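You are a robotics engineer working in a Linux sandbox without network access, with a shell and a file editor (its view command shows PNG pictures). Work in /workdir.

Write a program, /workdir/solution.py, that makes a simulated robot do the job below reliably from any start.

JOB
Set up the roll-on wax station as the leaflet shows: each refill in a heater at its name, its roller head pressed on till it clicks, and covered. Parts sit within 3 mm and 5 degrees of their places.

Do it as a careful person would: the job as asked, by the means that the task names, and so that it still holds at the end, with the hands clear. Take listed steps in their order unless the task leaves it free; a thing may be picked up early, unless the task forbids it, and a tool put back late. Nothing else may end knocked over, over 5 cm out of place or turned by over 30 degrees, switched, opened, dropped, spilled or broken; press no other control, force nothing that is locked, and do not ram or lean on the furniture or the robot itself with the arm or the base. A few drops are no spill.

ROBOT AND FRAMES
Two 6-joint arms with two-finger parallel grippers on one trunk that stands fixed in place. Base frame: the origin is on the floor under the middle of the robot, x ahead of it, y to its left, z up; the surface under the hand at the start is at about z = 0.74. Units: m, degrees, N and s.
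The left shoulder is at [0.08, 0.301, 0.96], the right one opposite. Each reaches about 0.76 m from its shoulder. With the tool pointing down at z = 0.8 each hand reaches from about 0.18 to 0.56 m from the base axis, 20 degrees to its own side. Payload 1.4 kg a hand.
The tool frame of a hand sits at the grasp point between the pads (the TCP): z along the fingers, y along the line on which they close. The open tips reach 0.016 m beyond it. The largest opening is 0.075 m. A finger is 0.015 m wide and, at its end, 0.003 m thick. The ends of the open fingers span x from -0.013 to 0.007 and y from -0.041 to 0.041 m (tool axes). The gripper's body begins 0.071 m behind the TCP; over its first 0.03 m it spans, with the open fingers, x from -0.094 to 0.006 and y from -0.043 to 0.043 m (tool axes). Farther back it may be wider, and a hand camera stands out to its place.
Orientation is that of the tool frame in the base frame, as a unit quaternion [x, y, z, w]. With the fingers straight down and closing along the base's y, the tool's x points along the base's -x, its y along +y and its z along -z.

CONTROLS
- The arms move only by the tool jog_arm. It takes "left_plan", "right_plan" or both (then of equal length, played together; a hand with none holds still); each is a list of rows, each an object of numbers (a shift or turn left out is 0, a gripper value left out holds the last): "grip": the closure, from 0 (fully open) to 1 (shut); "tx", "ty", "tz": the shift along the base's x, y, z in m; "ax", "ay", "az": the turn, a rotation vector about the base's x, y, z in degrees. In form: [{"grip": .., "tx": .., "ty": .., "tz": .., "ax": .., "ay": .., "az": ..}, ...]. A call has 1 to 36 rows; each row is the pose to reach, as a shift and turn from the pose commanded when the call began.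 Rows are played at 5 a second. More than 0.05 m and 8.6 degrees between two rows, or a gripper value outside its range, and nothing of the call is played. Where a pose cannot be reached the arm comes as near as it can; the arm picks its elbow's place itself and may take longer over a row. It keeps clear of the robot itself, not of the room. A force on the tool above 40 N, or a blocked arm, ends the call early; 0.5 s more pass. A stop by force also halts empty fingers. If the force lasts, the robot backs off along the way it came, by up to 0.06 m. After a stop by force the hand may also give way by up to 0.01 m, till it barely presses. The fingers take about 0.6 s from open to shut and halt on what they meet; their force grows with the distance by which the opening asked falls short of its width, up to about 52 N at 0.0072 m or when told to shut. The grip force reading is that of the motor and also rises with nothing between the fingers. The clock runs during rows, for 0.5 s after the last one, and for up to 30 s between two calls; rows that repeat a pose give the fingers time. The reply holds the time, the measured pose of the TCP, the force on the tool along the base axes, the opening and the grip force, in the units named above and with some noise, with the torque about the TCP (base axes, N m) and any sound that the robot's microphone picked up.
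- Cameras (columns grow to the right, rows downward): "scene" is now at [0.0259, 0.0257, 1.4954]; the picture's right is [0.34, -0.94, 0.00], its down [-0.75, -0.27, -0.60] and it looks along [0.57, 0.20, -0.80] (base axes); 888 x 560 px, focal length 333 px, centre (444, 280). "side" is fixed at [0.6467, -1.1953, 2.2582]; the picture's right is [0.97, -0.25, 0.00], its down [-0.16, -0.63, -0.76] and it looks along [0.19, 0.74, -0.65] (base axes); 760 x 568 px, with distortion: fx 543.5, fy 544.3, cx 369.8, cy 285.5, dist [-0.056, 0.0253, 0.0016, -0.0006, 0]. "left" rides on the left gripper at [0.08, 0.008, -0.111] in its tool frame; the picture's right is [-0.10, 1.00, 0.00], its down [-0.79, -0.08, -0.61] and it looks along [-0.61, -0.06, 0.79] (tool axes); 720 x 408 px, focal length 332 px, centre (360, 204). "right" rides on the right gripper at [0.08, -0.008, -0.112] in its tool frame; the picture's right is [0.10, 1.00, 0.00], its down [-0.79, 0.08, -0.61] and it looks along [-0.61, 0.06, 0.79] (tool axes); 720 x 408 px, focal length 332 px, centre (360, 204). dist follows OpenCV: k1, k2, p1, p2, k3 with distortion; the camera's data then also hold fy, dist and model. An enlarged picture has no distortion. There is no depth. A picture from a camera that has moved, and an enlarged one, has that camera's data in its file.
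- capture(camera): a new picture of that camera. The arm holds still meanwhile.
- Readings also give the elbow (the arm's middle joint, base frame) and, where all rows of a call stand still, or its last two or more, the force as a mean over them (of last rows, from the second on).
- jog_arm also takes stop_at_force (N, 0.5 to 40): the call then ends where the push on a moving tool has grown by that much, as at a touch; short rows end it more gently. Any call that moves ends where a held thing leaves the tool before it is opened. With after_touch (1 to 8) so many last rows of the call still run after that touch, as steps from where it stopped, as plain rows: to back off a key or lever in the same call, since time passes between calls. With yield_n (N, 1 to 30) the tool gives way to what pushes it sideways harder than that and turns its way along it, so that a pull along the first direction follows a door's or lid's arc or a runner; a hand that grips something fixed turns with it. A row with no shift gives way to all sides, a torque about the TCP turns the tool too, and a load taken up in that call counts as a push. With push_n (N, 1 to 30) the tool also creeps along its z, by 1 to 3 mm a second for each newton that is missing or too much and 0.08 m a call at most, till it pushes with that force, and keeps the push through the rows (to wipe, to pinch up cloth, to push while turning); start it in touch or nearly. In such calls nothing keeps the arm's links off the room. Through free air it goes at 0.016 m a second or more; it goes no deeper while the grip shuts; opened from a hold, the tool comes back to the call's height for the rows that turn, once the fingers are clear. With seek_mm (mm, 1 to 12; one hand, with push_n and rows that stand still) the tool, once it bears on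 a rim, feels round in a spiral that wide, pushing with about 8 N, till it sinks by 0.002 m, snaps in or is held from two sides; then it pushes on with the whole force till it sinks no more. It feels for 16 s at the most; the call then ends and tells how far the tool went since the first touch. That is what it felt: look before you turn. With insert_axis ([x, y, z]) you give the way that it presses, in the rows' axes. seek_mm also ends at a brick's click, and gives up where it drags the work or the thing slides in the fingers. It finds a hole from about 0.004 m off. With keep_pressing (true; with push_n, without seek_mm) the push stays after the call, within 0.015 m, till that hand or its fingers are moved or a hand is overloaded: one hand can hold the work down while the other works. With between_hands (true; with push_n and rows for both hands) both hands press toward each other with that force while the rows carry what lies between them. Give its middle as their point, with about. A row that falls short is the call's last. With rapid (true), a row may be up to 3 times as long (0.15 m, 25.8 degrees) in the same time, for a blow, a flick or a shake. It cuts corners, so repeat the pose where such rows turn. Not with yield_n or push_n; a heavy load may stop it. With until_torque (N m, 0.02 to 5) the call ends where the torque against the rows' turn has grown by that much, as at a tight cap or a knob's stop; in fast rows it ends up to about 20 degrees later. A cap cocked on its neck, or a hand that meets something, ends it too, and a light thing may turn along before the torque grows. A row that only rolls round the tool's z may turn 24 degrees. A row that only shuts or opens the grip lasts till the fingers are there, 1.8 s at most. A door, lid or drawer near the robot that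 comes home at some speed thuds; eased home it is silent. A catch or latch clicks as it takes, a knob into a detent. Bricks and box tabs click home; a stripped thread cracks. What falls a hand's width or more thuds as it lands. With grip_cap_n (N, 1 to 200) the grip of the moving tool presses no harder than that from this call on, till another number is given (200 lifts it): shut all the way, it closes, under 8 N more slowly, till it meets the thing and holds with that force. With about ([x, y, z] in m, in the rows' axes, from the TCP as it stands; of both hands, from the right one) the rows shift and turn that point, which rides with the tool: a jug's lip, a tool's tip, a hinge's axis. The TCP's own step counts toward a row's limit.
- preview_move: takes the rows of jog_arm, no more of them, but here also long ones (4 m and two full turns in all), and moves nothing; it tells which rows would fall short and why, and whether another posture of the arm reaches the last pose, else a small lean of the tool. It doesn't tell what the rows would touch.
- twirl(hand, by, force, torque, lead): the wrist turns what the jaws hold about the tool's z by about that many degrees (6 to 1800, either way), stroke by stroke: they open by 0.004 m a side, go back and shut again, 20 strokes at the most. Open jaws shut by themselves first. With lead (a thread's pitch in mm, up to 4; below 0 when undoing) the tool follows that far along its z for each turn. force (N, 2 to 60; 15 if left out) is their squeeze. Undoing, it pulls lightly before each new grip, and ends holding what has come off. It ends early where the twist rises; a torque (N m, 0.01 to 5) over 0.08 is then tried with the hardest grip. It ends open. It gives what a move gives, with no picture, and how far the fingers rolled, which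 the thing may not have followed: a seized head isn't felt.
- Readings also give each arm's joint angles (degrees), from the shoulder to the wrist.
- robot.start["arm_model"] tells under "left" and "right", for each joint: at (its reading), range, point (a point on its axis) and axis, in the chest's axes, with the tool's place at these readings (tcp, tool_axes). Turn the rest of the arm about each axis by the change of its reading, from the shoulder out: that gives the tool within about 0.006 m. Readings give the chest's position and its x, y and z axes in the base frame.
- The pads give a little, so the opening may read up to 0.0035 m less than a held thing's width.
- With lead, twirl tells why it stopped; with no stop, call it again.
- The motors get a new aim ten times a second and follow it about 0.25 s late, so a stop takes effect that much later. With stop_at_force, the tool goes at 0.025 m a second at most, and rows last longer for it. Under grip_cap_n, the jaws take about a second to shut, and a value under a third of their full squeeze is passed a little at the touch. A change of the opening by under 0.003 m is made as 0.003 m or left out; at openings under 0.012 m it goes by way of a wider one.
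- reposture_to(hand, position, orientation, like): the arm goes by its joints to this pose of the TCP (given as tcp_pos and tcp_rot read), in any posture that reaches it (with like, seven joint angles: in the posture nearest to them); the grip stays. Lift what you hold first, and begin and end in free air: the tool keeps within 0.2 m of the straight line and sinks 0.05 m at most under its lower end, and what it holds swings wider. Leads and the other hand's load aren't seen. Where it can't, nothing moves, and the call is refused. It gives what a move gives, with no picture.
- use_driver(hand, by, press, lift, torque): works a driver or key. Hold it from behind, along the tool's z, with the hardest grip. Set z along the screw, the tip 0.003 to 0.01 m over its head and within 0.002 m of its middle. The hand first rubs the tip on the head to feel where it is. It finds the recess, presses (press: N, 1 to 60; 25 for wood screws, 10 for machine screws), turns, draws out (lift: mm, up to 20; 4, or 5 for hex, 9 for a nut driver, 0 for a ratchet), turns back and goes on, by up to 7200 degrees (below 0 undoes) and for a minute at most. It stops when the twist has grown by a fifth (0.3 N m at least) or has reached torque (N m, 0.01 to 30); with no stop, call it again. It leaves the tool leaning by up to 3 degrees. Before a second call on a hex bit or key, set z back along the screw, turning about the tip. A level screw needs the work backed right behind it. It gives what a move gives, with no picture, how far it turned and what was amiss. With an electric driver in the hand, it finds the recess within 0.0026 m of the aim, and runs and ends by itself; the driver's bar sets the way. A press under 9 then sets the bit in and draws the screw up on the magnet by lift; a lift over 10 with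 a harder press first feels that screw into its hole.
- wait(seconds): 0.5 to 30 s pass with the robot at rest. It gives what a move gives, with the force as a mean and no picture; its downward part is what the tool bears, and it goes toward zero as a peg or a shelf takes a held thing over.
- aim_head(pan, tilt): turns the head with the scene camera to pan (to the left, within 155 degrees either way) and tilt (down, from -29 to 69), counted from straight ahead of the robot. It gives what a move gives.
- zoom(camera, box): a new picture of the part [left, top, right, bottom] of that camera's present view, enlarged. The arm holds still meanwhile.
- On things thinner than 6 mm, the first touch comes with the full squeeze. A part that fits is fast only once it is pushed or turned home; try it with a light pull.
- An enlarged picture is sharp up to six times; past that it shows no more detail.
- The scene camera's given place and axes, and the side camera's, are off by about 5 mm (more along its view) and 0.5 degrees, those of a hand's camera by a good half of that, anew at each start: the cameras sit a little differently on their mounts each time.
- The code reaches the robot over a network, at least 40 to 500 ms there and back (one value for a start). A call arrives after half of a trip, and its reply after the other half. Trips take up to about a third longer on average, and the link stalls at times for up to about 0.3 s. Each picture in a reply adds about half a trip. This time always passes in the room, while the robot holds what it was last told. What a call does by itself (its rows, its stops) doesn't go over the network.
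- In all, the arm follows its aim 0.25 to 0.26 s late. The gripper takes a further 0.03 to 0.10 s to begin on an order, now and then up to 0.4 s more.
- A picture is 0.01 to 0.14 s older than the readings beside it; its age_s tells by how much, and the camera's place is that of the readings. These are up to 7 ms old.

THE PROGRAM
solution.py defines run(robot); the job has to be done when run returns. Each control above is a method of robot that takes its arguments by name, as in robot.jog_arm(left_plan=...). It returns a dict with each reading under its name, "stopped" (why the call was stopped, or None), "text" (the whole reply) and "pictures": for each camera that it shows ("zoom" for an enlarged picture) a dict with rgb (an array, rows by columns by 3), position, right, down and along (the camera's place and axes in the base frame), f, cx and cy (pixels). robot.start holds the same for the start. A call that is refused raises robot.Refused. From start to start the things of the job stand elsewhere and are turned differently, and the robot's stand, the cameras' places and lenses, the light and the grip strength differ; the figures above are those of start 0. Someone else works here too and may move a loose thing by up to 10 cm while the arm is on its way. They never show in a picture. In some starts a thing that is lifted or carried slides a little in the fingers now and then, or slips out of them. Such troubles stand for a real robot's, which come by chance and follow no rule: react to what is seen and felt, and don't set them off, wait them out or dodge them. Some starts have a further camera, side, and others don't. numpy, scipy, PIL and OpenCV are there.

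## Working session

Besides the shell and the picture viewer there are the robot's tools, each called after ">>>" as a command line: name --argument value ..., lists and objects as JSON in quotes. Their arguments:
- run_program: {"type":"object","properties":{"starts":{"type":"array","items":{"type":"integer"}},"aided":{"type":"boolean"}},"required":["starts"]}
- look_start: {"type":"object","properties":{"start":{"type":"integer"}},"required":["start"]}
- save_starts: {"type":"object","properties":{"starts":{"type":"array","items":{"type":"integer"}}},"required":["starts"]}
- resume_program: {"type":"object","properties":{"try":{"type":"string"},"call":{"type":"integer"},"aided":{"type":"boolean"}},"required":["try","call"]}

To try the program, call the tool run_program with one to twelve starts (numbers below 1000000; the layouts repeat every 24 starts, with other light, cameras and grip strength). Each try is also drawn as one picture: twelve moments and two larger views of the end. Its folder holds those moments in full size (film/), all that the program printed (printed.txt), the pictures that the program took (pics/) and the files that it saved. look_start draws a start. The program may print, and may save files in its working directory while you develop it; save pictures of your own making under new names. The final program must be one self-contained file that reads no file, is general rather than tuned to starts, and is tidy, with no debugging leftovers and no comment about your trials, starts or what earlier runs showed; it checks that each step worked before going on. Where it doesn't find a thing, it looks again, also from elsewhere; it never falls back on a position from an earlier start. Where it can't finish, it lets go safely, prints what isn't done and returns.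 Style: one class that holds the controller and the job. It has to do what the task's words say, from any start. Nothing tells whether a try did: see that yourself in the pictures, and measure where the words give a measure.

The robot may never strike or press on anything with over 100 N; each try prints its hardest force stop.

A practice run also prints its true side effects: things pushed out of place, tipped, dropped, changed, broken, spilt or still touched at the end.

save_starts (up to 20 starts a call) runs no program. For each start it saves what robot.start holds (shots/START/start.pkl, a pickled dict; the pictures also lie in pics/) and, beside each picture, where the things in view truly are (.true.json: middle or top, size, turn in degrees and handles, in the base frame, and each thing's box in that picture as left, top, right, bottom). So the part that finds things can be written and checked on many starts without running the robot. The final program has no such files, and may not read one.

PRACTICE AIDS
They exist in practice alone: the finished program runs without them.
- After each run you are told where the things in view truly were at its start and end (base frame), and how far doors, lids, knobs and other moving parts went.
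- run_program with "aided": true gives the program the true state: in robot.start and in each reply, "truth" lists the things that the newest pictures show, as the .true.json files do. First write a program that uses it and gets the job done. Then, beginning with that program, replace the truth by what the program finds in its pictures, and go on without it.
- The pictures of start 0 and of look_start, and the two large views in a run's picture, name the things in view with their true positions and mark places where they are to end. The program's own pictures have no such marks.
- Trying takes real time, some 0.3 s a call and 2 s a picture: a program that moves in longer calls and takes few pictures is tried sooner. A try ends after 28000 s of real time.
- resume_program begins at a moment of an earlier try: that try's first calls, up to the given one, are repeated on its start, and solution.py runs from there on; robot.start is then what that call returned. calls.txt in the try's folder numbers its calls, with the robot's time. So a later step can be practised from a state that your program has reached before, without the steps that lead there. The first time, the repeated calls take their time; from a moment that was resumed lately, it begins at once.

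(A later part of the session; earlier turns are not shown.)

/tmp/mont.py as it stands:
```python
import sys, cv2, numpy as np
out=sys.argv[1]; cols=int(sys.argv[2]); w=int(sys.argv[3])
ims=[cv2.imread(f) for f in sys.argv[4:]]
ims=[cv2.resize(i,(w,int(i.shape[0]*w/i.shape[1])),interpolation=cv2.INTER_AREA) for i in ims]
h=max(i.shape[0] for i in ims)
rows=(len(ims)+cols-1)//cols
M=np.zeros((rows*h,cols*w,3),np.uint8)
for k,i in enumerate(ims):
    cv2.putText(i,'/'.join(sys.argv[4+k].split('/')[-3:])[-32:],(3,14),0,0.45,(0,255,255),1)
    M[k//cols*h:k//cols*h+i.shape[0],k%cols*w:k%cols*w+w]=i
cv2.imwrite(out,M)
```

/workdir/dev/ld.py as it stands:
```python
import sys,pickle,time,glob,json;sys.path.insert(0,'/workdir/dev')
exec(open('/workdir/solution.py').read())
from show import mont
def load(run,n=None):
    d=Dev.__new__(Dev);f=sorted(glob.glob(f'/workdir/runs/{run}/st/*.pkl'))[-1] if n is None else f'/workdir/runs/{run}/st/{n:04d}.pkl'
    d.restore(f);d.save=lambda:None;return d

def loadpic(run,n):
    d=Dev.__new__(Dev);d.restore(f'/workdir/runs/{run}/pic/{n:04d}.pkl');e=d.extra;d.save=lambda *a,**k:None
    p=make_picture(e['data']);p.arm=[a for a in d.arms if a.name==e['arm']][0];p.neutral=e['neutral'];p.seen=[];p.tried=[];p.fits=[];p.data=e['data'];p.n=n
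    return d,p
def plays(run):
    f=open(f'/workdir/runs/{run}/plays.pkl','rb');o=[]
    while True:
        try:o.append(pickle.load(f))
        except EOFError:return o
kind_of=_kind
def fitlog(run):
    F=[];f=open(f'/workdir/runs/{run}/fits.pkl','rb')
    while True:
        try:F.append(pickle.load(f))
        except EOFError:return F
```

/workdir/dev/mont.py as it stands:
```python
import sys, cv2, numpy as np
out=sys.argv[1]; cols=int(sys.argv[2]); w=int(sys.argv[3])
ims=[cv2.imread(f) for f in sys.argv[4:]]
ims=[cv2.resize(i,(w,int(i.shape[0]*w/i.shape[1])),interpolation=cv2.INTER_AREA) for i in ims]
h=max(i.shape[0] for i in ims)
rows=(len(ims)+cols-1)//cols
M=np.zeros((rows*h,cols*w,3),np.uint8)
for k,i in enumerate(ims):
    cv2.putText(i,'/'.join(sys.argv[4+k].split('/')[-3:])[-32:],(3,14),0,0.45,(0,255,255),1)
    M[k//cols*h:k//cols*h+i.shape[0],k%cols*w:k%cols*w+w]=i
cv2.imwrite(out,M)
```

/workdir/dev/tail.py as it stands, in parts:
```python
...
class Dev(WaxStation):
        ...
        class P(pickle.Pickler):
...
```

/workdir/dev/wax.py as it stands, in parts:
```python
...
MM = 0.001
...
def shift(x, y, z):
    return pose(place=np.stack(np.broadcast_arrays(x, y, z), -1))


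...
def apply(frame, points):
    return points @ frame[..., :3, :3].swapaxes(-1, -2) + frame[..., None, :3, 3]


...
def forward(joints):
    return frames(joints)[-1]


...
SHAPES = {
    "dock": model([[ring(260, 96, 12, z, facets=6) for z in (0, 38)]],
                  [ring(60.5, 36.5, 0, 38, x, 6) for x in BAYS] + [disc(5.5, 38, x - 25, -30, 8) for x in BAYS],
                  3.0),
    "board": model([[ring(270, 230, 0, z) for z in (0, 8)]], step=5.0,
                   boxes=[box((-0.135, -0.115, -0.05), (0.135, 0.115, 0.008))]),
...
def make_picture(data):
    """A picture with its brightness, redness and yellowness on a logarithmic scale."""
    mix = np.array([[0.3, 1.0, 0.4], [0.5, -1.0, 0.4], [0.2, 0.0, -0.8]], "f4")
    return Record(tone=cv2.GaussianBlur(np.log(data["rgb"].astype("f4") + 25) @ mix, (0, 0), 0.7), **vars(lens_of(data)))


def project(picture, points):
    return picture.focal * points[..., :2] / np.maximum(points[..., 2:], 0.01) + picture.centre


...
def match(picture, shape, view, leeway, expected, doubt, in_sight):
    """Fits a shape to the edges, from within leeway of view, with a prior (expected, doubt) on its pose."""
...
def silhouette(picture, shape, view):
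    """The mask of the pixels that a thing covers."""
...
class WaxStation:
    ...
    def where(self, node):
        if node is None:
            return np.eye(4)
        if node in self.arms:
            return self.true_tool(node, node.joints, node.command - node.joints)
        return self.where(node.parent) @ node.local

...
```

View /tmp/m.png

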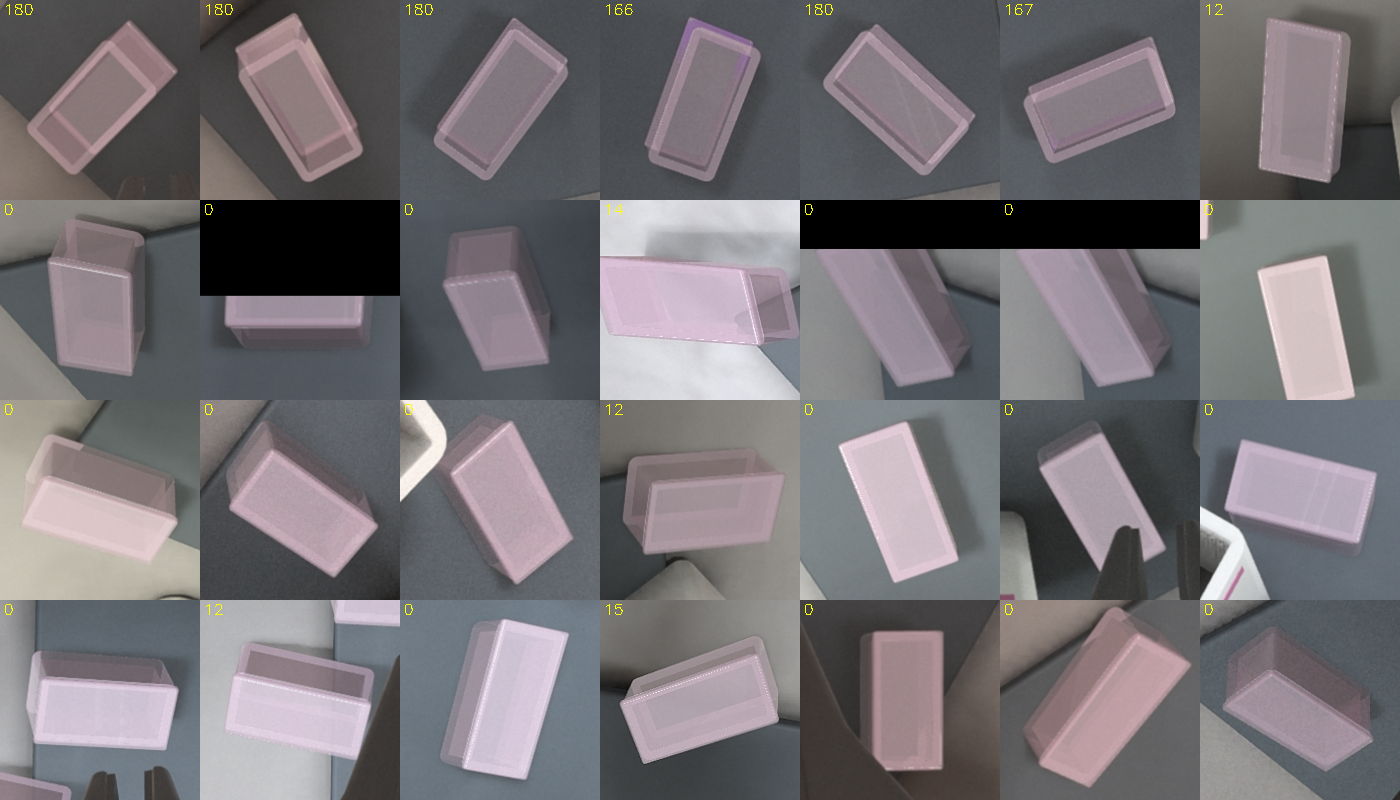

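```bash
cd /workdir; export OMP_NUM_THREADS=1; cat > /tmp/c.py <<'E'
exec(open('/workdir/dev/ld.py').read())
O=pickle.load(open('/workdir/dev/roll.pkl','rb'));S=SHAPES['cover']
def misfit(picture, view, alpha=0.45,show=False):
    rows, columns = np.nonzero(cv2.erode(silhouette(picture, S, view), None, iterations=2))
    back = inv(view)
    eye = back[:3, 3] / MM
    rays = np.c_[np.c_[columns, rows] - picture.centre, np.full(len(rows), picture.focal)] @ back[:3, :3].T
    def through(half, low, high):
        ends = (np.array([(-half[0], -half[1], low), (*half, high)])[:, None] - eye) / rays
        near, far = ends.min(0), ends.max(0)
        return near.max(1), near.argmax(1), far.min(1), far.argmin(1)
    o, i, p = through((24.5, 12.5), 0, 22), through((20.75, 8.65), 0, 22), through((24.5, 12.5), 22.01, 23.7)
    hollow = i[0] < i[2]
    depth = np.array([np.where((o[0] < o[2]) & ~(hollow & (i[1] == 2)), o[0], np.inf), np.where(hollow & (i[3] != 2), i[2], np.inf), np.where(p[0] < p[2], p[0], np.inf)])
    axis = np.array([o[1], i[3], p[1]])
    share = alpha * (1 - alpha) ** (depth[:, None] > depth).sum(1) * np.isfinite(depth)
    A = np.c_[(share[..., None] * (axis[..., None] == np.arange(3))).sum(0), np.ones(len(rows))]
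    y = np.exp(picture.tone[rows, columns, 0])
    r = y - A @ np.linalg.lstsq(A, y, rcond=None)[0]
    if show:
        im=np.zeros(picture.size[::-1]);im[rows,columns]=y-r-25;return im
    return np.sqrt((r**2).mean())
for alpha in (.3,.45,.6):
  res=[]
  for o in O:
    p=make_picture(o['data']);views=[o['view']]+[o['view']@l for l in S.lookalikes]
    ups=[(o['cam']@v)[2,2] for v in views];m=np.array([misfit(p,v,alpha) for v in views])
    true=int(np.argmax(np.array(ups)*np.cos(radians(o['tilt']))))
    res.append(np.log(np.delete(m,true).min()/m[true]))
  res=np.array(res);print(alpha,np.round(np.sort(res)[:14],2).tolist(),np.median(res),np.round(res[[o['tilt']>20 for o in O]],2).tolist())
E
time python3 /tmp/c.py
```

```text
0.3 [-0.24, -0.21, -0.19, -0.18, -0.16, -0.15, -0.15, -0.15, -0.14, -0.13, -0.13, -0.13, -0.13, -0.11] 0.09116936905346516 [0.07, 0.41, 0.24, 0.35, 0.38, 0.3]
0.45 [-0.23, -0.2, -0.17, -0.16, -0.16, -0.16, -0.16, -0.15, -0.14, -0.11, -0.1, -0.1, -0.09, -0.09] 0.1319389352815956 [0.06, 0.4, 0.27, 0.37, 0.39, 0.31]
0.6 [-0.23, -0.21, -0.17, -0.15, -0.15, -0.15, -0.14, -0.14, -0.12, -0.09, -0.09, -0.08, -0.05, -0.05] 0.1966328877617837 [0.06, 0.39, 0.3, 0.38, 0.41, 0.33]
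real	0m9.021s
user	0m8.693s
sys	0m0.320s
```

```bash
cd /workdir; export OMP_NUM_THREADS=1; python3 - <<'E'
s=open('/tmp/c.py').read();s=s[:s.index('for alpha in')]
exec(s)
tiles=[];R=[]
for o in O:
    p=make_picture(o['data']);views=[o['view']]+[o['view']@l for l in S.lookalikes]
    ups=[(o['cam']@v)[2,2] for v in views];m=np.array([misfit(p,v,.6) for v in views])
    true=int(np.argmax(np.array(ups)*np.cos(radians(o['tilt']))))
    rel=np.log(np.roll(m,-true)/m[true]);R.append(rel)
    if rel.min()<-.04:
        c=apply(o['view'],S.middle[None]);u=project(p,c)[0];s=p.focal/c[0,2]*.036
        M=np.array([[100/s,0,100-u[0]*100/s],[0,100/s,100-u[1]*100/s]]);t=cv2.warpAffine(o['data']['rgb'],M,(200,200));cv2.putText(t,str(np.round(rel[1:],2).tolist()),(3,14),0,.45,(255,255,0))
        g=cv2.warpAffine(np.dstack([misfit(p,views[true],.6,True).clip(0,255).astype('u1')]*3),M,(200,200));tiles.append(np.vstack([t,g]))
tiles=(tiles+[tiles[0]*0]*14)[:14];cv2.imwrite('/tmp/m.png',np.vstack([np.hstack(tiles[i:i+7]) for i in range(0,14,7)])[...,::-1])
print(np.round(np.percentile(R,[0,5,25,50],axis=0),2).tolist())
E
```

```text
[[0.0, -0.23, -0.12, -0.2], [0.0, -0.06, -0.03, -0.15], [0.0, 0.09, 0.22, 0.05], [0.0, 0.31, 0.54, 0.38]]
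```

View /tmp/m.png

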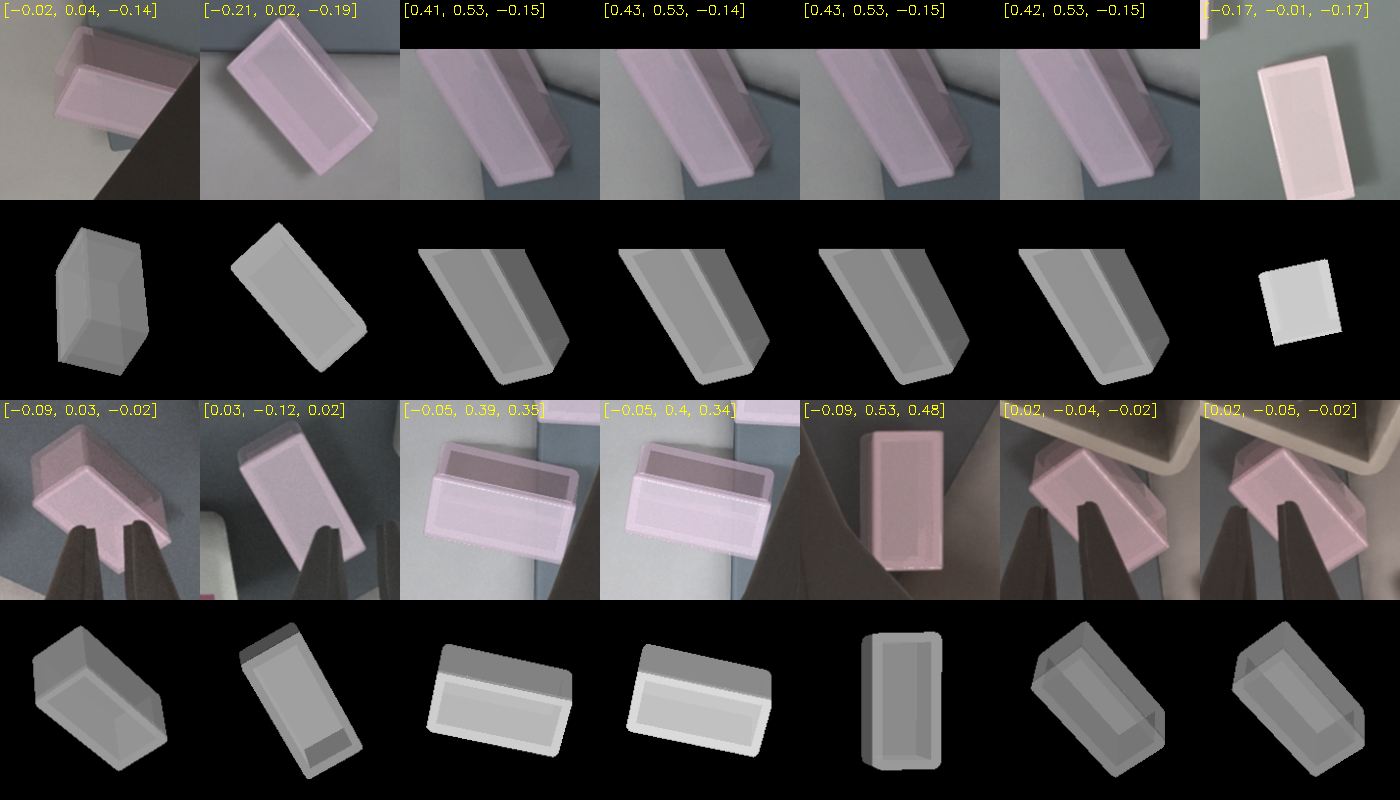

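```bash
cd /workdir; python3 - <<'E'
import glob,re
for f in sorted(glob.glob('runs/0[123]*_start*/log.txt')):
    k=0;o=[];prac=False;t0=0
    for l in open(f):
        m=re.match(r'\[(\d+) (\d+)s\] (.*)',l)
        if not m: continue
        if m[3].startswith('grasp '): k+=1;t0=int(m[2]);prac=False
        if 'PRACTICE' in l: prac=True
        if 'SETBACK' in l and 'slipped' in l and not prac: o.append((k,m[3].split(' the ')[1].split(' has')[0],int(m[2])-t0))
        if 'SETBACK' in l and 'not where' in l: o.append((k,'moved '+m[3].split(' the ')[1].split(' is')[0]))
    if k>5: print(f.split('/')[1],k,o)
E
grep -il "left the tool" runs/031*/calls.txt; head -c 600 runs/031_start30/calls.txt
```

```text
014_start0 11 [(2, 'moved dock')]
022_start0 16 []
022_start1 9 []
022_start3 14 []
022_start5 9 []
023_start0 22 [(3, 'sleeve', 3), (7, 'aloe refill', 3), (11, 'rose refill', 2), (22, 'moved wide head')]
023_start1 15 [(10, 'moved narrow head')]
023_start2 17 [(10, 'moved medium head')]
023_start3 16 []
023_start5 21 []
024_start1 17 []
024_start3 22 [(18, 'moved wide head')]
024_start4 21 [(6, 'moved rose refill'), (9, 'moved wide head')]
024_start5 18 []
024_start6 12 [(6, 'moved aloe refill'), (11, 'moved rose refill')]
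024_start7 16 [(5, 'moved rose refill')]
028_start1 17 [(3, 'sleeve', 6)]
028_start10 17 []
028_start11 15 [(11, 'moved narrow head')]
028_start6 18 []
028_start8 16 []
028_start9 18 [(11, 'moved medium head')]
029_start1 17 [(14, 'moved cover')]
029_start24 17 []
029_start26 18 [(2, 'sleeve', 4)]
029_start27 17 []
029_start29 16 []
029_start31 15 []
030_start50 28 [(3, 'sleeve', 2), (8, 'aloe refill', 5), (10, 'aloe refill', 2), (17, 'moved medium head')]
030_start51 18 [(15, 'moved cover')]
030_start53 19 []
030_start57 19 [(15, 'moved cover')]
030_start58 13 [(7, 'rose refill', 2)]
1 3.4 s jog_arm
2 6.4 s jog_arm
3 10.8 s jog_arm
4 11.1 s capture
5 18.6 s jog_arm
6 18.9 s capture
7 24.5 s jog_arm
8 24.8 s capture
9 31.9 s jog_arm
10 32.1 s capture
11 37.7 s jog_arm
12 37.9 s capture
13 41.5 s zoom
14 44.1 s zoom
15 45.1 s zoom
16 46.1 s zoom
17 57.1 s jog_arm
18 57.4 s capture
19 59.9 s zoom
20 68.8 s jog_arm
21 74.6 s jog_arm
22 74.9 s capture
23 81.5 s jog_arm
24 81.8 s capture
25 84.0 s zoom
26 85.0 s zoom
27 86.4 s zoom
28 88.9 s zoom
29 97.4 s jog_arm
30 97.6 s capture
31 99.0 s zoom
32 101.1 s zoom
33 103.6 s zoom
34 107.7 s zoom
35 109.3 s zoom
36 113.3 s jog_arm
```

```bash
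cd /workdir/runs/030_start56; grep -v "      pic" log.txt | awk -F'[][ ]' '/^\[/{n=$2} n>=40 && n<=130' | cut -c1-150 | head -24; ls pic | awk -F. '$1>=55 && $1<=130' | tr '\n' ' '; python3 ../../dev/mont.py /tmp/m.png 3 480 $(ls ov/*.jpg | awk -F'[/.]' '$2>=60' | head -9)
```

```text
[48 113s] adopt? sleeve [47. 26. 80.] 0.95 1.00 c0.59 up1.0
[48 113s] survey: missing [] cpu 51.4
[48 113s] plan sleeve [47. 26. 75.] up 1.0 left FINAL cost 0.8 w35 tilt pick 30 put 30
[57 128s] grasp [0.5 1.5 0.4] [-0.4  0.4 -0.2] 34.6
[59 130s] PRACTICE DROP ('sleeve', 0.75, 'insert')
[60 132s] STOP stopped in row 6 (left hand): the held thing left the tool; the commanded pose is now the measured one
[60 132s] TROUBLE the sleeve has slipped from the fingers
[60 132s] SETBACK the sleeve has slipped from the fingers
[65 139s] adopt? sleeve [47. 28. 80.] 0.97 1.00 c0.66 up1.0
[65 139s] plan sleeve [59. 44. 75.] up 1.0 left FINAL cost 0.9 w59 tilt pick 30 put 30
[68 147s] anchored [-0.2 -0.1  0.1 -0.2  0.2  0.2] clock: 147.0
left_tcp_pos: [0.298, 0.4398, 1.0405]
left_tcp_
[75 156s] grasp [-3.5  0.6 -1.7] [-0.1 -0.4 -0.3] 58.9
[80 162s]    hover [ 11.  -15.2  58.7] [-2.4 -1.8  1.3] lag [-0.9  0.1  0.5  0.8 -2.3  0.8] T[0.543, -0.04, 0.824] y-83 t38
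[87 168s]    ready [0.1 inf 7.7 0.1] [5.  7.9] [-1.7 -6.3 42.6] [-8.7  4.8  0. ] lag [-1.1  1.7  0.8  2.1 -4.1  0.8] T[0.539, -0.054, 0.817] y-85 t52
[88 174s]    blind [  2.8 -17.2  23.1] [-3.1 -0.2  0.8] lag [-0.1  1.9  0.3  2.  -2.8  1. ] T[0.558, -0.047, 0.799] y-84 t56
[90 174s]    straight [  3.1 -18.6  23.1] [-3.3 -0.4  0.7] lag [-0.1  1.7  0.6  1.8 -2.9  1. ] T[0.558, -0.047, 0.799] y-84 t56
[98 181s]    ready [1.6 inf 7.2 0.1] [-5.   7.9] [ 3.  -1.6 39.2] [-7.9 -5.1  0.5] lag [ 0.2 -1.3 -0.3 -1.2  0.6  0.1] T[0.539, -0.05, 0.817] y-84 t61
[99 187s]    blind [ -1.7 -12.9  21.2] [-2.7  0.4  0.2] lag [ 0.1  2.3  0.2  4.1 -1.4  0.2] T[0.555, -0.052, 0.8] y-84 t61
[101 187s]    straight [ -2.2 -13.2  21.7] [-2.9  0.6  0.2] lag [ 0.1  2.4 -0.   4.2 -1.5  0.2] T[0.555, -0.052, 0.8] y-84 t61
[110 195s]    ready [1.6 inf 7.7 1.6] [5.  7.9] [-1.3  0.1 36.8] [-7.6  4.5 -0.3] lag [ 0.3  0.8 -1.2 -1.   0.6 -0. ] T[0.54, -0.053, 0.819] y-85 t66
[111 201s]    blind [ 0.9 -8.8 19. ] [-1.8 -0.3  0.8] lag [ 0.1  1.5  0.5  1.  -2.4  0.2] T[0.554, -0.049, 0.799] y-84 t63
[113 201s]    straight [ 2.5 -9.1 18.6] [-1.9 -0.5  0.7] lag [ 0.1  1.7  0.2  1.2 -2.4  0.3] T[0.554, -0.049, 0.799] y-84 t63
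0055.pkl 0059.pkl 0064.pkl 0065.pkl 0070.pkl 0072.pkl 0074.pkl 0077.pkl 0079.pkl 0080.pkl 0082.pkl 0083.pkl 0089.pkl 0090.pkl 0092.pkl 0094.pkl 0095.pkl 0100.pkl 0101.pkl 0103.pkl 0105.pkl 0106.pkl 0112.pkl 0113.pkl 0117.pkl 0119.pkl 0120.pkl 0122.pkl 0123.pkl 0125.pkl 0126.pkl 
```

View /tmp/m.png

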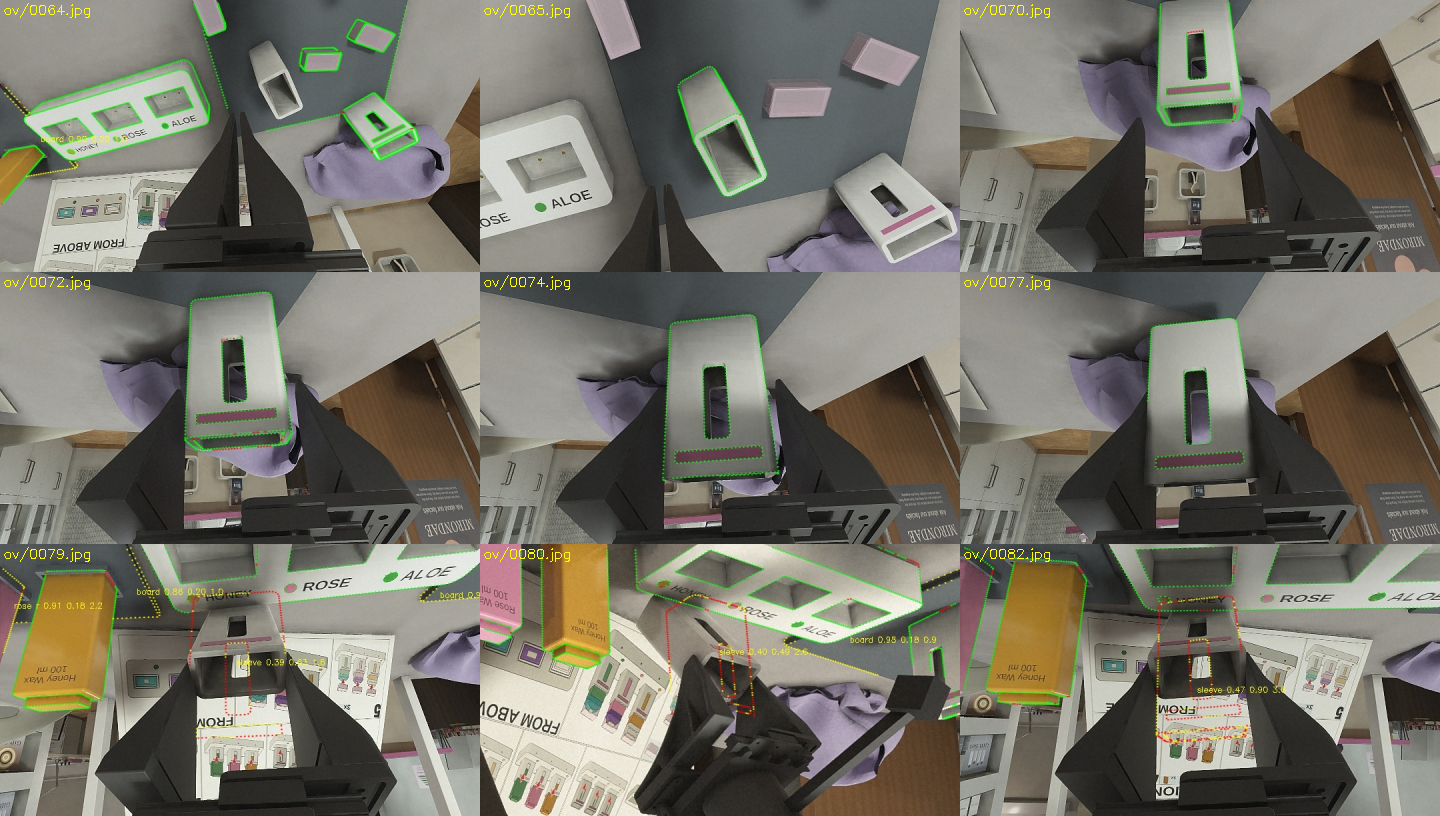

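```bash
cd /workdir; export OMP_NUM_THREADS=1; cat dev/slide.py | head -30; cat > dev/inhand.py <<'E'
exec(open('/workdir/dev/ld.py').read())
for r in sorted(sum([glob.glob(f'/workdir/runs/{g}/fits.pkl') for g in sys.argv[1:]],[])):
    run=r.split('/')[3];last=None;o=[];P={p['n']:p for p in plays(run)}
    for e in fitlog(run):
        if not e['load']:
            if last and last[3]==e['arm']: last=None
            continue
        tool=shift(.06,.3*(1 if e['arm']=='left' else -1),.96)@forward(e['q'])
        T=[t for t in e['truth'] if kind_of(t['name'])==e['load']]
        if not T: continue
        t=min(T,key=lambda t:norm(tool[:3,3]-t['centre']));c=apply(inv(tool),np.array([t['centre']]))[0]/MM
        ok=any(f[5] and norm(f[1][:3,3])<.25 for f in e['fits'])
        if last and norm(c-last[0])>6:
            who=[w for n in range(last[2],e['n']) if n in P for w in P[n]['who'] if w in('go_above','bear','glide','lift','settle')]
            o.append('%d %s %s->%s t%d>%d %s%s'%(e['n'],e['load'][:3]+e['load'][-1],np.round(last[0]).astype(int),np.round(c).astype(int),last[1],t['tilt'],who[:1],'' if ok else ' MISS'))
        last=(c,t['tilt'],e['n'],e['arm'])
    if o: print(run,' | '.join(o[:6]))
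E
python3 dev/inhand.py '02[3489]*' '030*'
```

```text
import sys;sys.path.insert(0,'/workdir/dev')
from ld import *
import os
for run in sys.argv[1:]:
    F=[];f=open(f'/workdir/runs/{run}/fits.pkl','rb')
    while True:
        try:F.append(pickle.load(f))
        except EOFError:break
    tot=0
    for n in sorted(int(os.path.basename(x)[:4]) for x in glob.glob(f'/workdir/runs/{run}/pic/*.pkl')):
        d=Dev.__new__(Dev);d.restore(f'/workdir/runs/{run}/pic/{n:04d}.pkl')
        held=[a.load for a in d.arms if a.load]
        if not held: continue
        d,p=loadpic(run,n);t=[a.load for a in d.arms if a.load][0];tot+=1
        for o in sorted(d.things,key=lambda e:-norm(e.shape.half)):
            if o is t: break
            g=o.kind!='leaflet' and d.fit(p,o)
            if g and g.shown>.25 and g.support>.72 and g.surprise<5: d.accept(p,o,g)
        a=d.fit(p,t)
        if not a or a.shown<.25: continue
        w=d.fit(p,t,d.slack(t))
        c=apply(d.where(t),t.shape.middle[None])[0];T=[x for x in d.extra['truth'] if _kind(x['name'])==t.kind]
        T=min(T,key=lambda x:norm(c-x['centre'])) if T else None
        tilt=lambda v:np.degrees(np.arccos((d.where(p.arm.camera)@v)[2,2]))
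        if w and d.has_slid(t,w) or T and abs(tilt(a.view)-T['tilt'])>4:
            moved=apply(twist(w.astray),t.shape.middle[None])-t.shape.middle
            print(run[-1],n,t.kind[:9].ljust(9),'own ' if p.arm is t.parent else 'look','w%.0f'%(t.parent.opening*1000),'sup %.2f %.2f merit %.0f %.0f shown %.2f'%(a.support,w.support,a.merit,w.merit,a.shown),'slide %.1fmm %.0fdeg'%(norm(moved)*1000,np.degrees(norm(w.astray[3:]))),'tilt %.0f %.0f true'%(tilt(a.view),tilt(w.view)),T and round(T['tilt']))
    print(run,tot,'held pictures')
023_start0 77 slee [-1 -4  4]->[-4 -5 17] t1>3 ['go_above'] | 80 slee [-4 -5 17]->[ 0 -4  7] t3>10 ['glide'] | 90 slee [-1 -7 10]->[-2  4  7] t1>7 ['lift'] | 111 slee [13  3 31]->[15 -5 35] t1>2 ['go_above'] | 148 slee [11  3 39]->[ 2 -9 46] t0>2 ['go_above'] | 151 slee [ 2 -9 46]->[ 7 -8 38] t2>8 ['glide']
023_start1 80 slee [ 1 -3 17]->[ 7 10 17] t1>2 ['go_above'] | 105 slee [-30   0  20]->[-37   2  16] t79>90 ['go_above'] | 130 slee [28  0 38]->[38  5 33] t90>1 ['go_above'] | 154 alol [37  4 34]->[16 -2 48] t2>1 ['glide'] | 187 alol [37  2 34]->[33  0 38] t9>1 ['settle']
023_start2 78 slee [-3 -2  7]->[ 2 -6 11] t0>1 ['go_above'] MISS | 81 slee [ 2 -6 11]->[ 9 -4  6] t1>9 ['glide'] | 104 slee [-2  4 41]->[13 -6 38] t1>1 ['go_above'] | 128 slee [33 10 15]->[39  0 13] t91>90 ['go_above'] | 150 slee [ -6 -11  44]->[-22  -4  39] t87>2 ['go_above'] | 177 alol [46 -2 43]->[ 48 -10  42] t2>4 ['go_above']
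023_start3 52 slee [ 3 -1 13]->[ 6  4 10] t2>2 ['go_above'] | 110 slee [-2 -1  9]->[-6  5 10] t90>90 ['go_above'] | 133 slee [-7 -7 43]->[-20  -1  40] t87>1 ['go_above'] | 160 honl [18 -4 49]->[10 -5 50] t0>1 ['go_above'] | 210 rosl [14 -1 50]->[ 6 -5 51] t0>2 ['go_above'] | 258 alol [16  2 53]->[17 -7 52] t1>1 ['go_above']
023_start5 56 slee [ 3 -1 42]->[-6 12 45] t0>2 ['go_above'] | 106 slee [ 8 -6 13]->[16  7 42] t1>1 ['glide'] | 109 slee [16  7 42]->[40  8 35] t1>1 ['go_above'] | 138 slee [21  9 43]->[34 12 39] t2>2 ['go_above'] | 166 honl [31  9 40]->[23 -1 44] t1>1 ['glide'] | 192 honl [39  3 40]->[42 -5 40] t2>2 ['go_above']
024_start1 100 slee [45 10 36]->[39 11 40] t7>2 ['settle'] | 119 slee [ 4 -3 16]->[ 9 11 17] t1>1 ['go_above'] | 156 slee [-30   0  21]->[-37   2  16] t79>91 ['go_above'] | 176 slee [28  1 39]->[38  5 33] t90>1 ['go_above'] | 200 alol [37  4 34]->[19 -1 49] t2>1 ['glide'] | 454 medd [15 -1 10]->[12  1 17] t3>30 ['glide']
024_start3 133 slee [-7 -7 43]->[-21   0  40] t88>2 ['go_above'] | 161 honl [22 -3 50]->[14 -6 52] t1>1 ['go_above'] | 208 rosl [21 -1 51]->[11 -6 54] t1>1 ['go_above'] | 264 alol [13  1 49]->[16 -9 49] t1>0 ['go_above'] | 295 widd [12  2 14]->[ 11 -10  13] t144>106 ['go_above'] | 315 widd [ 11 -10  13]->[-2  0 16] t106>108 ['glide']
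024_start4 83 slee [29 -3 29]->[ 0 -1 12] t2>2 ['glide'] | 144 slee [ 5 -3 41]->[-30  -1  22] t1>91 ['glide'] | 835 covr [1 0 8]->[ 6 -2 15] t3>0 ['lift']
024_start5 110 slee [ 4 -1 45]->[-4 11 48] t0>2 ['go_above'] | 163 slee [ 7 -6 13]->[19  8 43] t1>2 ['glide'] | 165 slee [19  8 43]->[43  7 36] t2>1 ['go_above'] | 168 slee [43  7 36]->[37  8 38] t1>7 ['glide'] | 191 slee [24  8 44]->[37 10 40] t2>2 ['go_above'] | 218 honl [33 14 40]->[24 -1 48] t1>1 ['glide']
024_start6 89 slee [-1  0 11]->[ 9  3 11] t1>1 ['go_above'] | 113 slee [ 1  0 10]->[ 1 -5 13] t1>3 ['go_above'] | 137 slee [-32   5  23]->[-31  -2  18] t92>90 ['go_above'] | 162 slee [-11  -5  36]->[-20   0  38] t88>1 ['go_above'] | 256 rosl [ 7 -3 54]->[14 -5 53] t0>1 ['go_above'] | 334 widd [-1  1 15]->[ 8  5 10] t108>107 ['glide']
024_start7 87 slee [-3  0  8]->[ 5  1 13] t2>2 ['go_above'] | 165 alol [ 2  1 10]->[-1  0 47] t1>0 ['glide'] | 167 alol [-1  0 47]->[ 1 -6 45] t0>0 ['go_above'] | 236 rosl [-34   1  37]->[-48  -3  37] t93>2 ['go_above'] | 342 medd [ 7 -1  8]->[-3  0 11] t108>1 ['go_above'] | 380 widd [-3 -1 15]->[ 5 -3  9] t109>1 ['go_above']
028_start1 80 slee [ 2 -4 18]->[ 6  9 20] t1>2 ['go_above'] | 126 slee [-25   3  25]->[-31   2  22] t91>90 ['go_above'] | 145 slee [28  0 41]->[38  5 34] t89>1 ['go_above'] | 171 alol [37  4 35]->[15  1 48] t2>2 ['glide']
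028_start10 88 slee [-2  2  7]->[34 -3 26] t1>3 ['glide'] | 144 alol [-6  0 10]->[14 -3 47] t1>1 ['glide'] | 146 alol [14 -3 47]->[13  5 47] t1>1 ['go_above'] | 218 rosl [14  4 50]->[ 9  3 50] t1>2 ['go_above'] | 380 widd [ 5 -1  2]->[ 4 -3  9] t118>28 ['go_above'] | 484 covr [3 4 9]->[ 9 -1 15] t0>0 ['lift']
028_start11 144 honl [20 -3 33]->[29  3 39] t1>0 ['glide'] | 146 honl [29  3 39]->[31 -2 42] t0>2 ['go_above'] | 248 widd [0 2 3]->[ 2 -3  5] t0>1 ['go_above'] | 410 covr [ 3 -3  7]->[ 2 -1 14] t1>0 ['lift']
028_start6 92 slee [-1  1  8]->[8 3 8] t1>1 ['go_above'] | 118 slee [ 3  0 10]->[ 4 -6 14] t1>3 ['go_above'] | 142 slee [-31   5  26]->[-32   1  22] t92>91 ['go_above'] | 165 slee [32 -3 31]->[41  6 31] t89>2 ['go_above'] | 188 honl [40  4 31]->[21 -3 45] t1>0 ['glide'] | 190 honl [21 -3 45]->[27 -5 46] t0>1 ['go_above']
028_start8 91 slee [5 2 8]->[ 3  3 15] t9>1 ['go_above'] | 145 slee [16  6 40]->[22  1 38] t85>2 ['go_above'] | 174 honl [20  3 39]->[30 -6 54] t1>1 ['glide'] | 203 rosl [35 -1 51]->[ 32 -15  52] t2>1 ['go_above'] | 229 alol [44  6 45]->[ 51 -17  52] t2>2 ['go_above'] | 258 widd [-1 -3  9]->[10  2 22] t109>29 ['go_above']
028_start9 85 slee [ 8 -3 14]->[25 22 15] t1>2 ['go_above'] | 90 slee [25 22 15]->[14 13 24] t2>1 ['lift'] MISS | 132 slee [ 1 -5 11]->[ 23 -12  43] t1>1 ['glide'] | 134 slee [ 23 -12  43]->[33 25 44] t1>2 ['go_above'] | 149 slee [29 24 42]->[29 23 48] t2>8 ['lift'] | 204 honl [39  1 43]->[18  0 47] t0>1 ['glide']
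029_start1 50 slee [11  3 15]->[11  9 18] t2>2 ['go_above'] | 77 slee [ 1 -3 16]->[10 11 22] t1>3 ['go_above'] | 101 slee [-29   0  22]->[-37   2  17] t78>90 ['go_above'] | 121 slee [29  4 42]->[40  7 36] t90>3 ['go_above'] | 147 alol [38  4 36]->[16 -1 49] t3>1 ['glide'] | 178 alol [39  3 34]->[35  1 39] t9>1 ['settle']
029_start24 73 slee [-1 -3  4]->[-4 -4 15] t1>2 ['go_above'] | 76 slee [-4 -4 15]->[ 0 -3  7] t2>8 ['glide'] | 99 slee [12  3 39]->[ 3 -7 46] t0>2 ['go_above'] | 102 slee [ 3 -7 46]->[ 7 -8 38] t2>8 ['glide'] | 126 slee [-4  0  5]->[-2 -9  2] t2>1 ['go_above'] | 155 alol [-4 -7  2]->[22  1 41] t1>1 ['glide']
029_start26 73 slee [-5 -1  5]->[-1 -7 15] t1>1 ['go_above'] MISS | 76 slee [-1 -7 15]->[ 6 -3 10] t1>9 ['glide'] | 80 slee [ 6 -3 10]->[ 0 -5 13] t9>1 ['settle'] | 115 slee [-6  1 10]->[ 7 -5  5] t1>1 ['go_above'] | 163 slee [16  9 29]->[12 -7 30] t89>2 ['go_above'] | 190 alol [10 -9 30]->[42 -2 43] t1>2 ['glide']
029_start27 47 slee [ 4 -2 14]->[ 8  3 11] t2>1 ['go_above'] | 126 slee [-18  -8  43]->[-25  -2  38] t89>2 ['go_above'] | 153 honl [16 -5 53]->[ 9 -5 54] t0>2 ['go_above'] | 203 rosl [13 -2 48]->[ 5 -5 50] t0>1 ['go_above'] | 247 alol [13  1 52]->[15 -8 51] t0>0 ['go_above'] | 273 widd [19  1 13]->[ 18 -10  12] t144>106 ['go_above']
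029_start29 53 slee [-1  4 17]->[18  3 12] t1>2 ['go_above'] | 79 slee [30  9 43]->[41  9 37] t2>3 ['go_above'] | 89 slee [42  9 38]->[36  7 38] t7>0 ['settle'] | 106 slee [24  4 37]->[41 11 39] t1>2 ['go_above'] | 133 honl [37  9 40]->[26 -7 49] t0>2 ['glide'] | 135 honl [26 -7 49]->[ 9 -5 53] t2>1 ['go_above']
029_start31 144 alol [ 2  2 10]->[-1  2 55] t1>1 ['glide'] | 146 alol [-1  2 55]->[-1 -6 53] t1>0 ['go_above'] | 177 alol [41 -5 39]->[35 -7 42] t8>2 ['settle'] | 194 rosl [-2  0  9]->[ 1 -6  9] t0>2 ['go_above'] | 217 honl [24 -3 48]->[28  0 45] t1>1 ['go_above'] | 306 medd [-8  0 13]->[ 7 -3 10] t108>1 ['go_above']
030_start50 69 slee [-2 -1  8]->[ 0 -8 13] t1>1 ['go_above'] | 72 slee [ 0 -8 13]->[ 8 -3  7] t1>8 ['glide'] | 96 slee [-2 -2 13]->[-8 12  8] t0>1 ['go_above'] | 164 slee [ 4 12 41]->[ 1 -6 43] t89>2 ['go_above'] | 187 alol [-1 -8 43]->[39 -1 42] t1>2 ['glide'] | 270 alol [12 -1 19]->[ 16 -11  14] t90>3 ['go_above']
030_start51 50 slee [ 5 -2 13]->[ 7  4 11] t2>2 ['go_above'] | 135 slee [-14 -10  43]->[-21  -3  39] t89>3 ['go_above'] | 162 honl [19 -3 54]->[11 -5 56] t1>1 ['go_above'] | 210 rosl [23 -1 51]->[13 -5 53] t1>1 ['go_above'] | 259 alol [16  4 54]->[19 -6 54] t3>2 ['go_above'] | 308 widd [ 5 -1  4]->[ 6  1 10] t109>26 ['go_above']
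030_start53 50 slee [-2  4 17]->[20  2 15] t1>2 ['go_above'] | 78 slee [27  9 44]->[41  5 37] t2>2 ['go_above'] | 81 slee [41  5 37]->[36  8 38] t2>8 ['glide'] | 107 slee [34  6 56]->[55 10 55] t1>5 ['go_above'] | 110 slee [55 10 55]->[59 10 51] t5>4 ['glide'] | 117 slee [59 10 51]->[61  8 41] t4>18 ['settle']
030_start56 79 slee [1 0 7]->[-4  2 54] t2>38 ['go_above'] MISS | 89 slee [-4  3 53]->[-18   1  51] t48>56 ['settle'] MISS | 100 slee [-15   0  52]->[-20  -2  49] t60>61 ['settle'] MISS
030_start57 70 slee [10  4 11]->[ 3  0 10] t2>1 ['go_above'] | 96 slee [ 1 -4 12]->[ 24 -12  46] t1>1 ['glide'] | 98 slee [ 24 -12  46]->[36 24 46] t1>2 ['go_above'] | 125 slee [44 -5 42]->[44 -5 49] t2>2 ['go_above'] | 157 honl [43  0 47]->[0 0 7] t1>1 ['glide'] | 257 widd [8 3 8]->[6 6 3] t108>27 ['go_above']
030_start58 94 slee [-3  2  5]->[33  2 24] t1>2 ['glide'] | 150 alol [-3 -1 10]->[16 -3 49] t1>1 ['glide'] | 260 rosl [35 -1 36]->[43  3 31] t90>3 ['go_above'] | 286 honl [41  1 34]->[11  0 51] t0>1 ['glide']
```

```bash
cd /workdir/runs/030_start53; awk -F'[][ ]' '/^\[/{n=$2} n>=94 && n<=118' log.txt | grep -v "adopt" | sed 's/; +\?\(cove\|boar\|wide\|medi\|narr\|hone\|rose\|aloe\) [^;]*//g' | cut -c1-170; python3 ../../dev/mont.py /tmp/m.png 3 480 $(ls ov/*.jpg | awk -F'[/.]' '$2>=100' | head -9)
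```

```text
[94 169s]    sits? [ 0.2 -0.1  0.3] [ 0.1 -0.3] T[0.554, -0.097, 0.804] y31 t0
      pic 94 right: +boar 0.93/0.50/1.5; +dock 0.90/0.63/3.3; +slee 0.83/0.76/2.1; slee 0.83/0.76/1.1; +slee 0.89/0.84/1.1
[94 169s] plan sleeve [49. 36. 75.] up 1.0 left FINAL cost 1.2 w59 tilt pick 35 put 35
      pic 96 left: +slee 0.87/0.78/0.7; slee 0.87/0.78/0.2
      pic 98 left: +slee 0.78/0.87/1.2; slee 0.79/0.87/0.2
[103 185s] grasp [-2.7 -0.7 -1.2] [ 0.  -0.  -0.3] 58.9
      pic 101 left: +slee 0.79/0.92/1.4; slee 0.79/0.92/0.2
      pic 105 left: slee 0.50/0.83/2.0; slee 0.51/0.74/2.2
      pic 107 left: boar 0.63/0.72/1.0; slee 0.54/0.80/2.6; slee 0.54/0.78/1.5; +slee 0.94/0.73/2.3
[108 194s]    hover [ 2.  -6.7 49.5] [-1.7 -0.3 -0.1] lag [-0.1 -2.   1.1 -1.6 -0.3 -0.3] T[0.474, -0.133, 0.829] y-150 t5
      pic 108 right: +boar 0.73/0.54/1.7; dock 0.71/0.71/3.0; dock 0.71/0.71/2.0; slee 0.51/0.74/2.7; slee 0.40/0.73/3.5; +slee 0.88/0.76/1.5; slee 0.88/0.76/0.7; +slee 0
      pic 110 left: boar 0.62/0.80/2.0; slee 0.46/0.89/4.7; slee 0.63/0.80/3.3; +slee 0.86/0.62/2.4; slee 0.86/0.62/1.1
[115 201s]    ready [inf 0.1 0.1 inf] [ 5.  -7.9] [ 0.6 15.2 50.6] [10.6  4.9 -0. ] lag [ 0.4  2.   2.2  6.7  2.9 -1.8] T[0.477, -0.139, 0.828] y-149 t5
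[116 208s]    blind [ 0.2 29.8 39.8] [ 5.7  1.3 -0.7] lag [ 0.7  2.8  0.9  5.2  0.6 -0.3] T[0.484, -0.146, 0.822] y-150 t18
      pic 111 right: +boar 0.73/0.45/1.3; dock 0.69/0.71/3.1; dock 0.69/0.71/1.9; slee 0.43/0.77/4.8; slee 0.33/0.81/2.7; +slee 0.87/0.75/1.1; slee 0.87/0.76/1.4; +slee 0
      pic 117 left: boar 0.60/0.80/2.2; slee 0.50/0.71/6.0; slee 0.47/0.76/3.6; +slee 0.85/0.57/1.8; slee 0.85/0.57/0.8
[118 208s]    straight [-1.6 29.9 40.4] [ 5.8  1.4 -0.8] lag [ 0.6  2.7  1.   5.1  0.7 -0.3] T[0.484, -0.146, 0.822] y-150 t18
      pic 118 right: +boar 0.80/0.42/1.4; +dock 0.74/0.71/3.5; dock 0.74/0.72/2.2; slee 0.41/0.72/3.9; slee 0.49/0.78/3.9; +slee 0.85/0.54/0.7; slee 0.85/0.54/0.3; slee 0
      pic 120 right: +boar 0.83/0.40/1.2; +dock 0.76/0.72/3.3; dock 0.76/0.72/2.1; slee 0.41/0.75/2.9; slee 0.54/0.66/4.1; +slee 0.85/0.53/1.6; slee 0.85/0.53/0.5; slee 0
      pic 122 left: boar 0.59/0.76/2.1; slee 0.50/0.79/4.8; slee 0.62/0.75/4.1; +slee 0.83/0.68/3.9; slee 0.84/0.67/1.3
```

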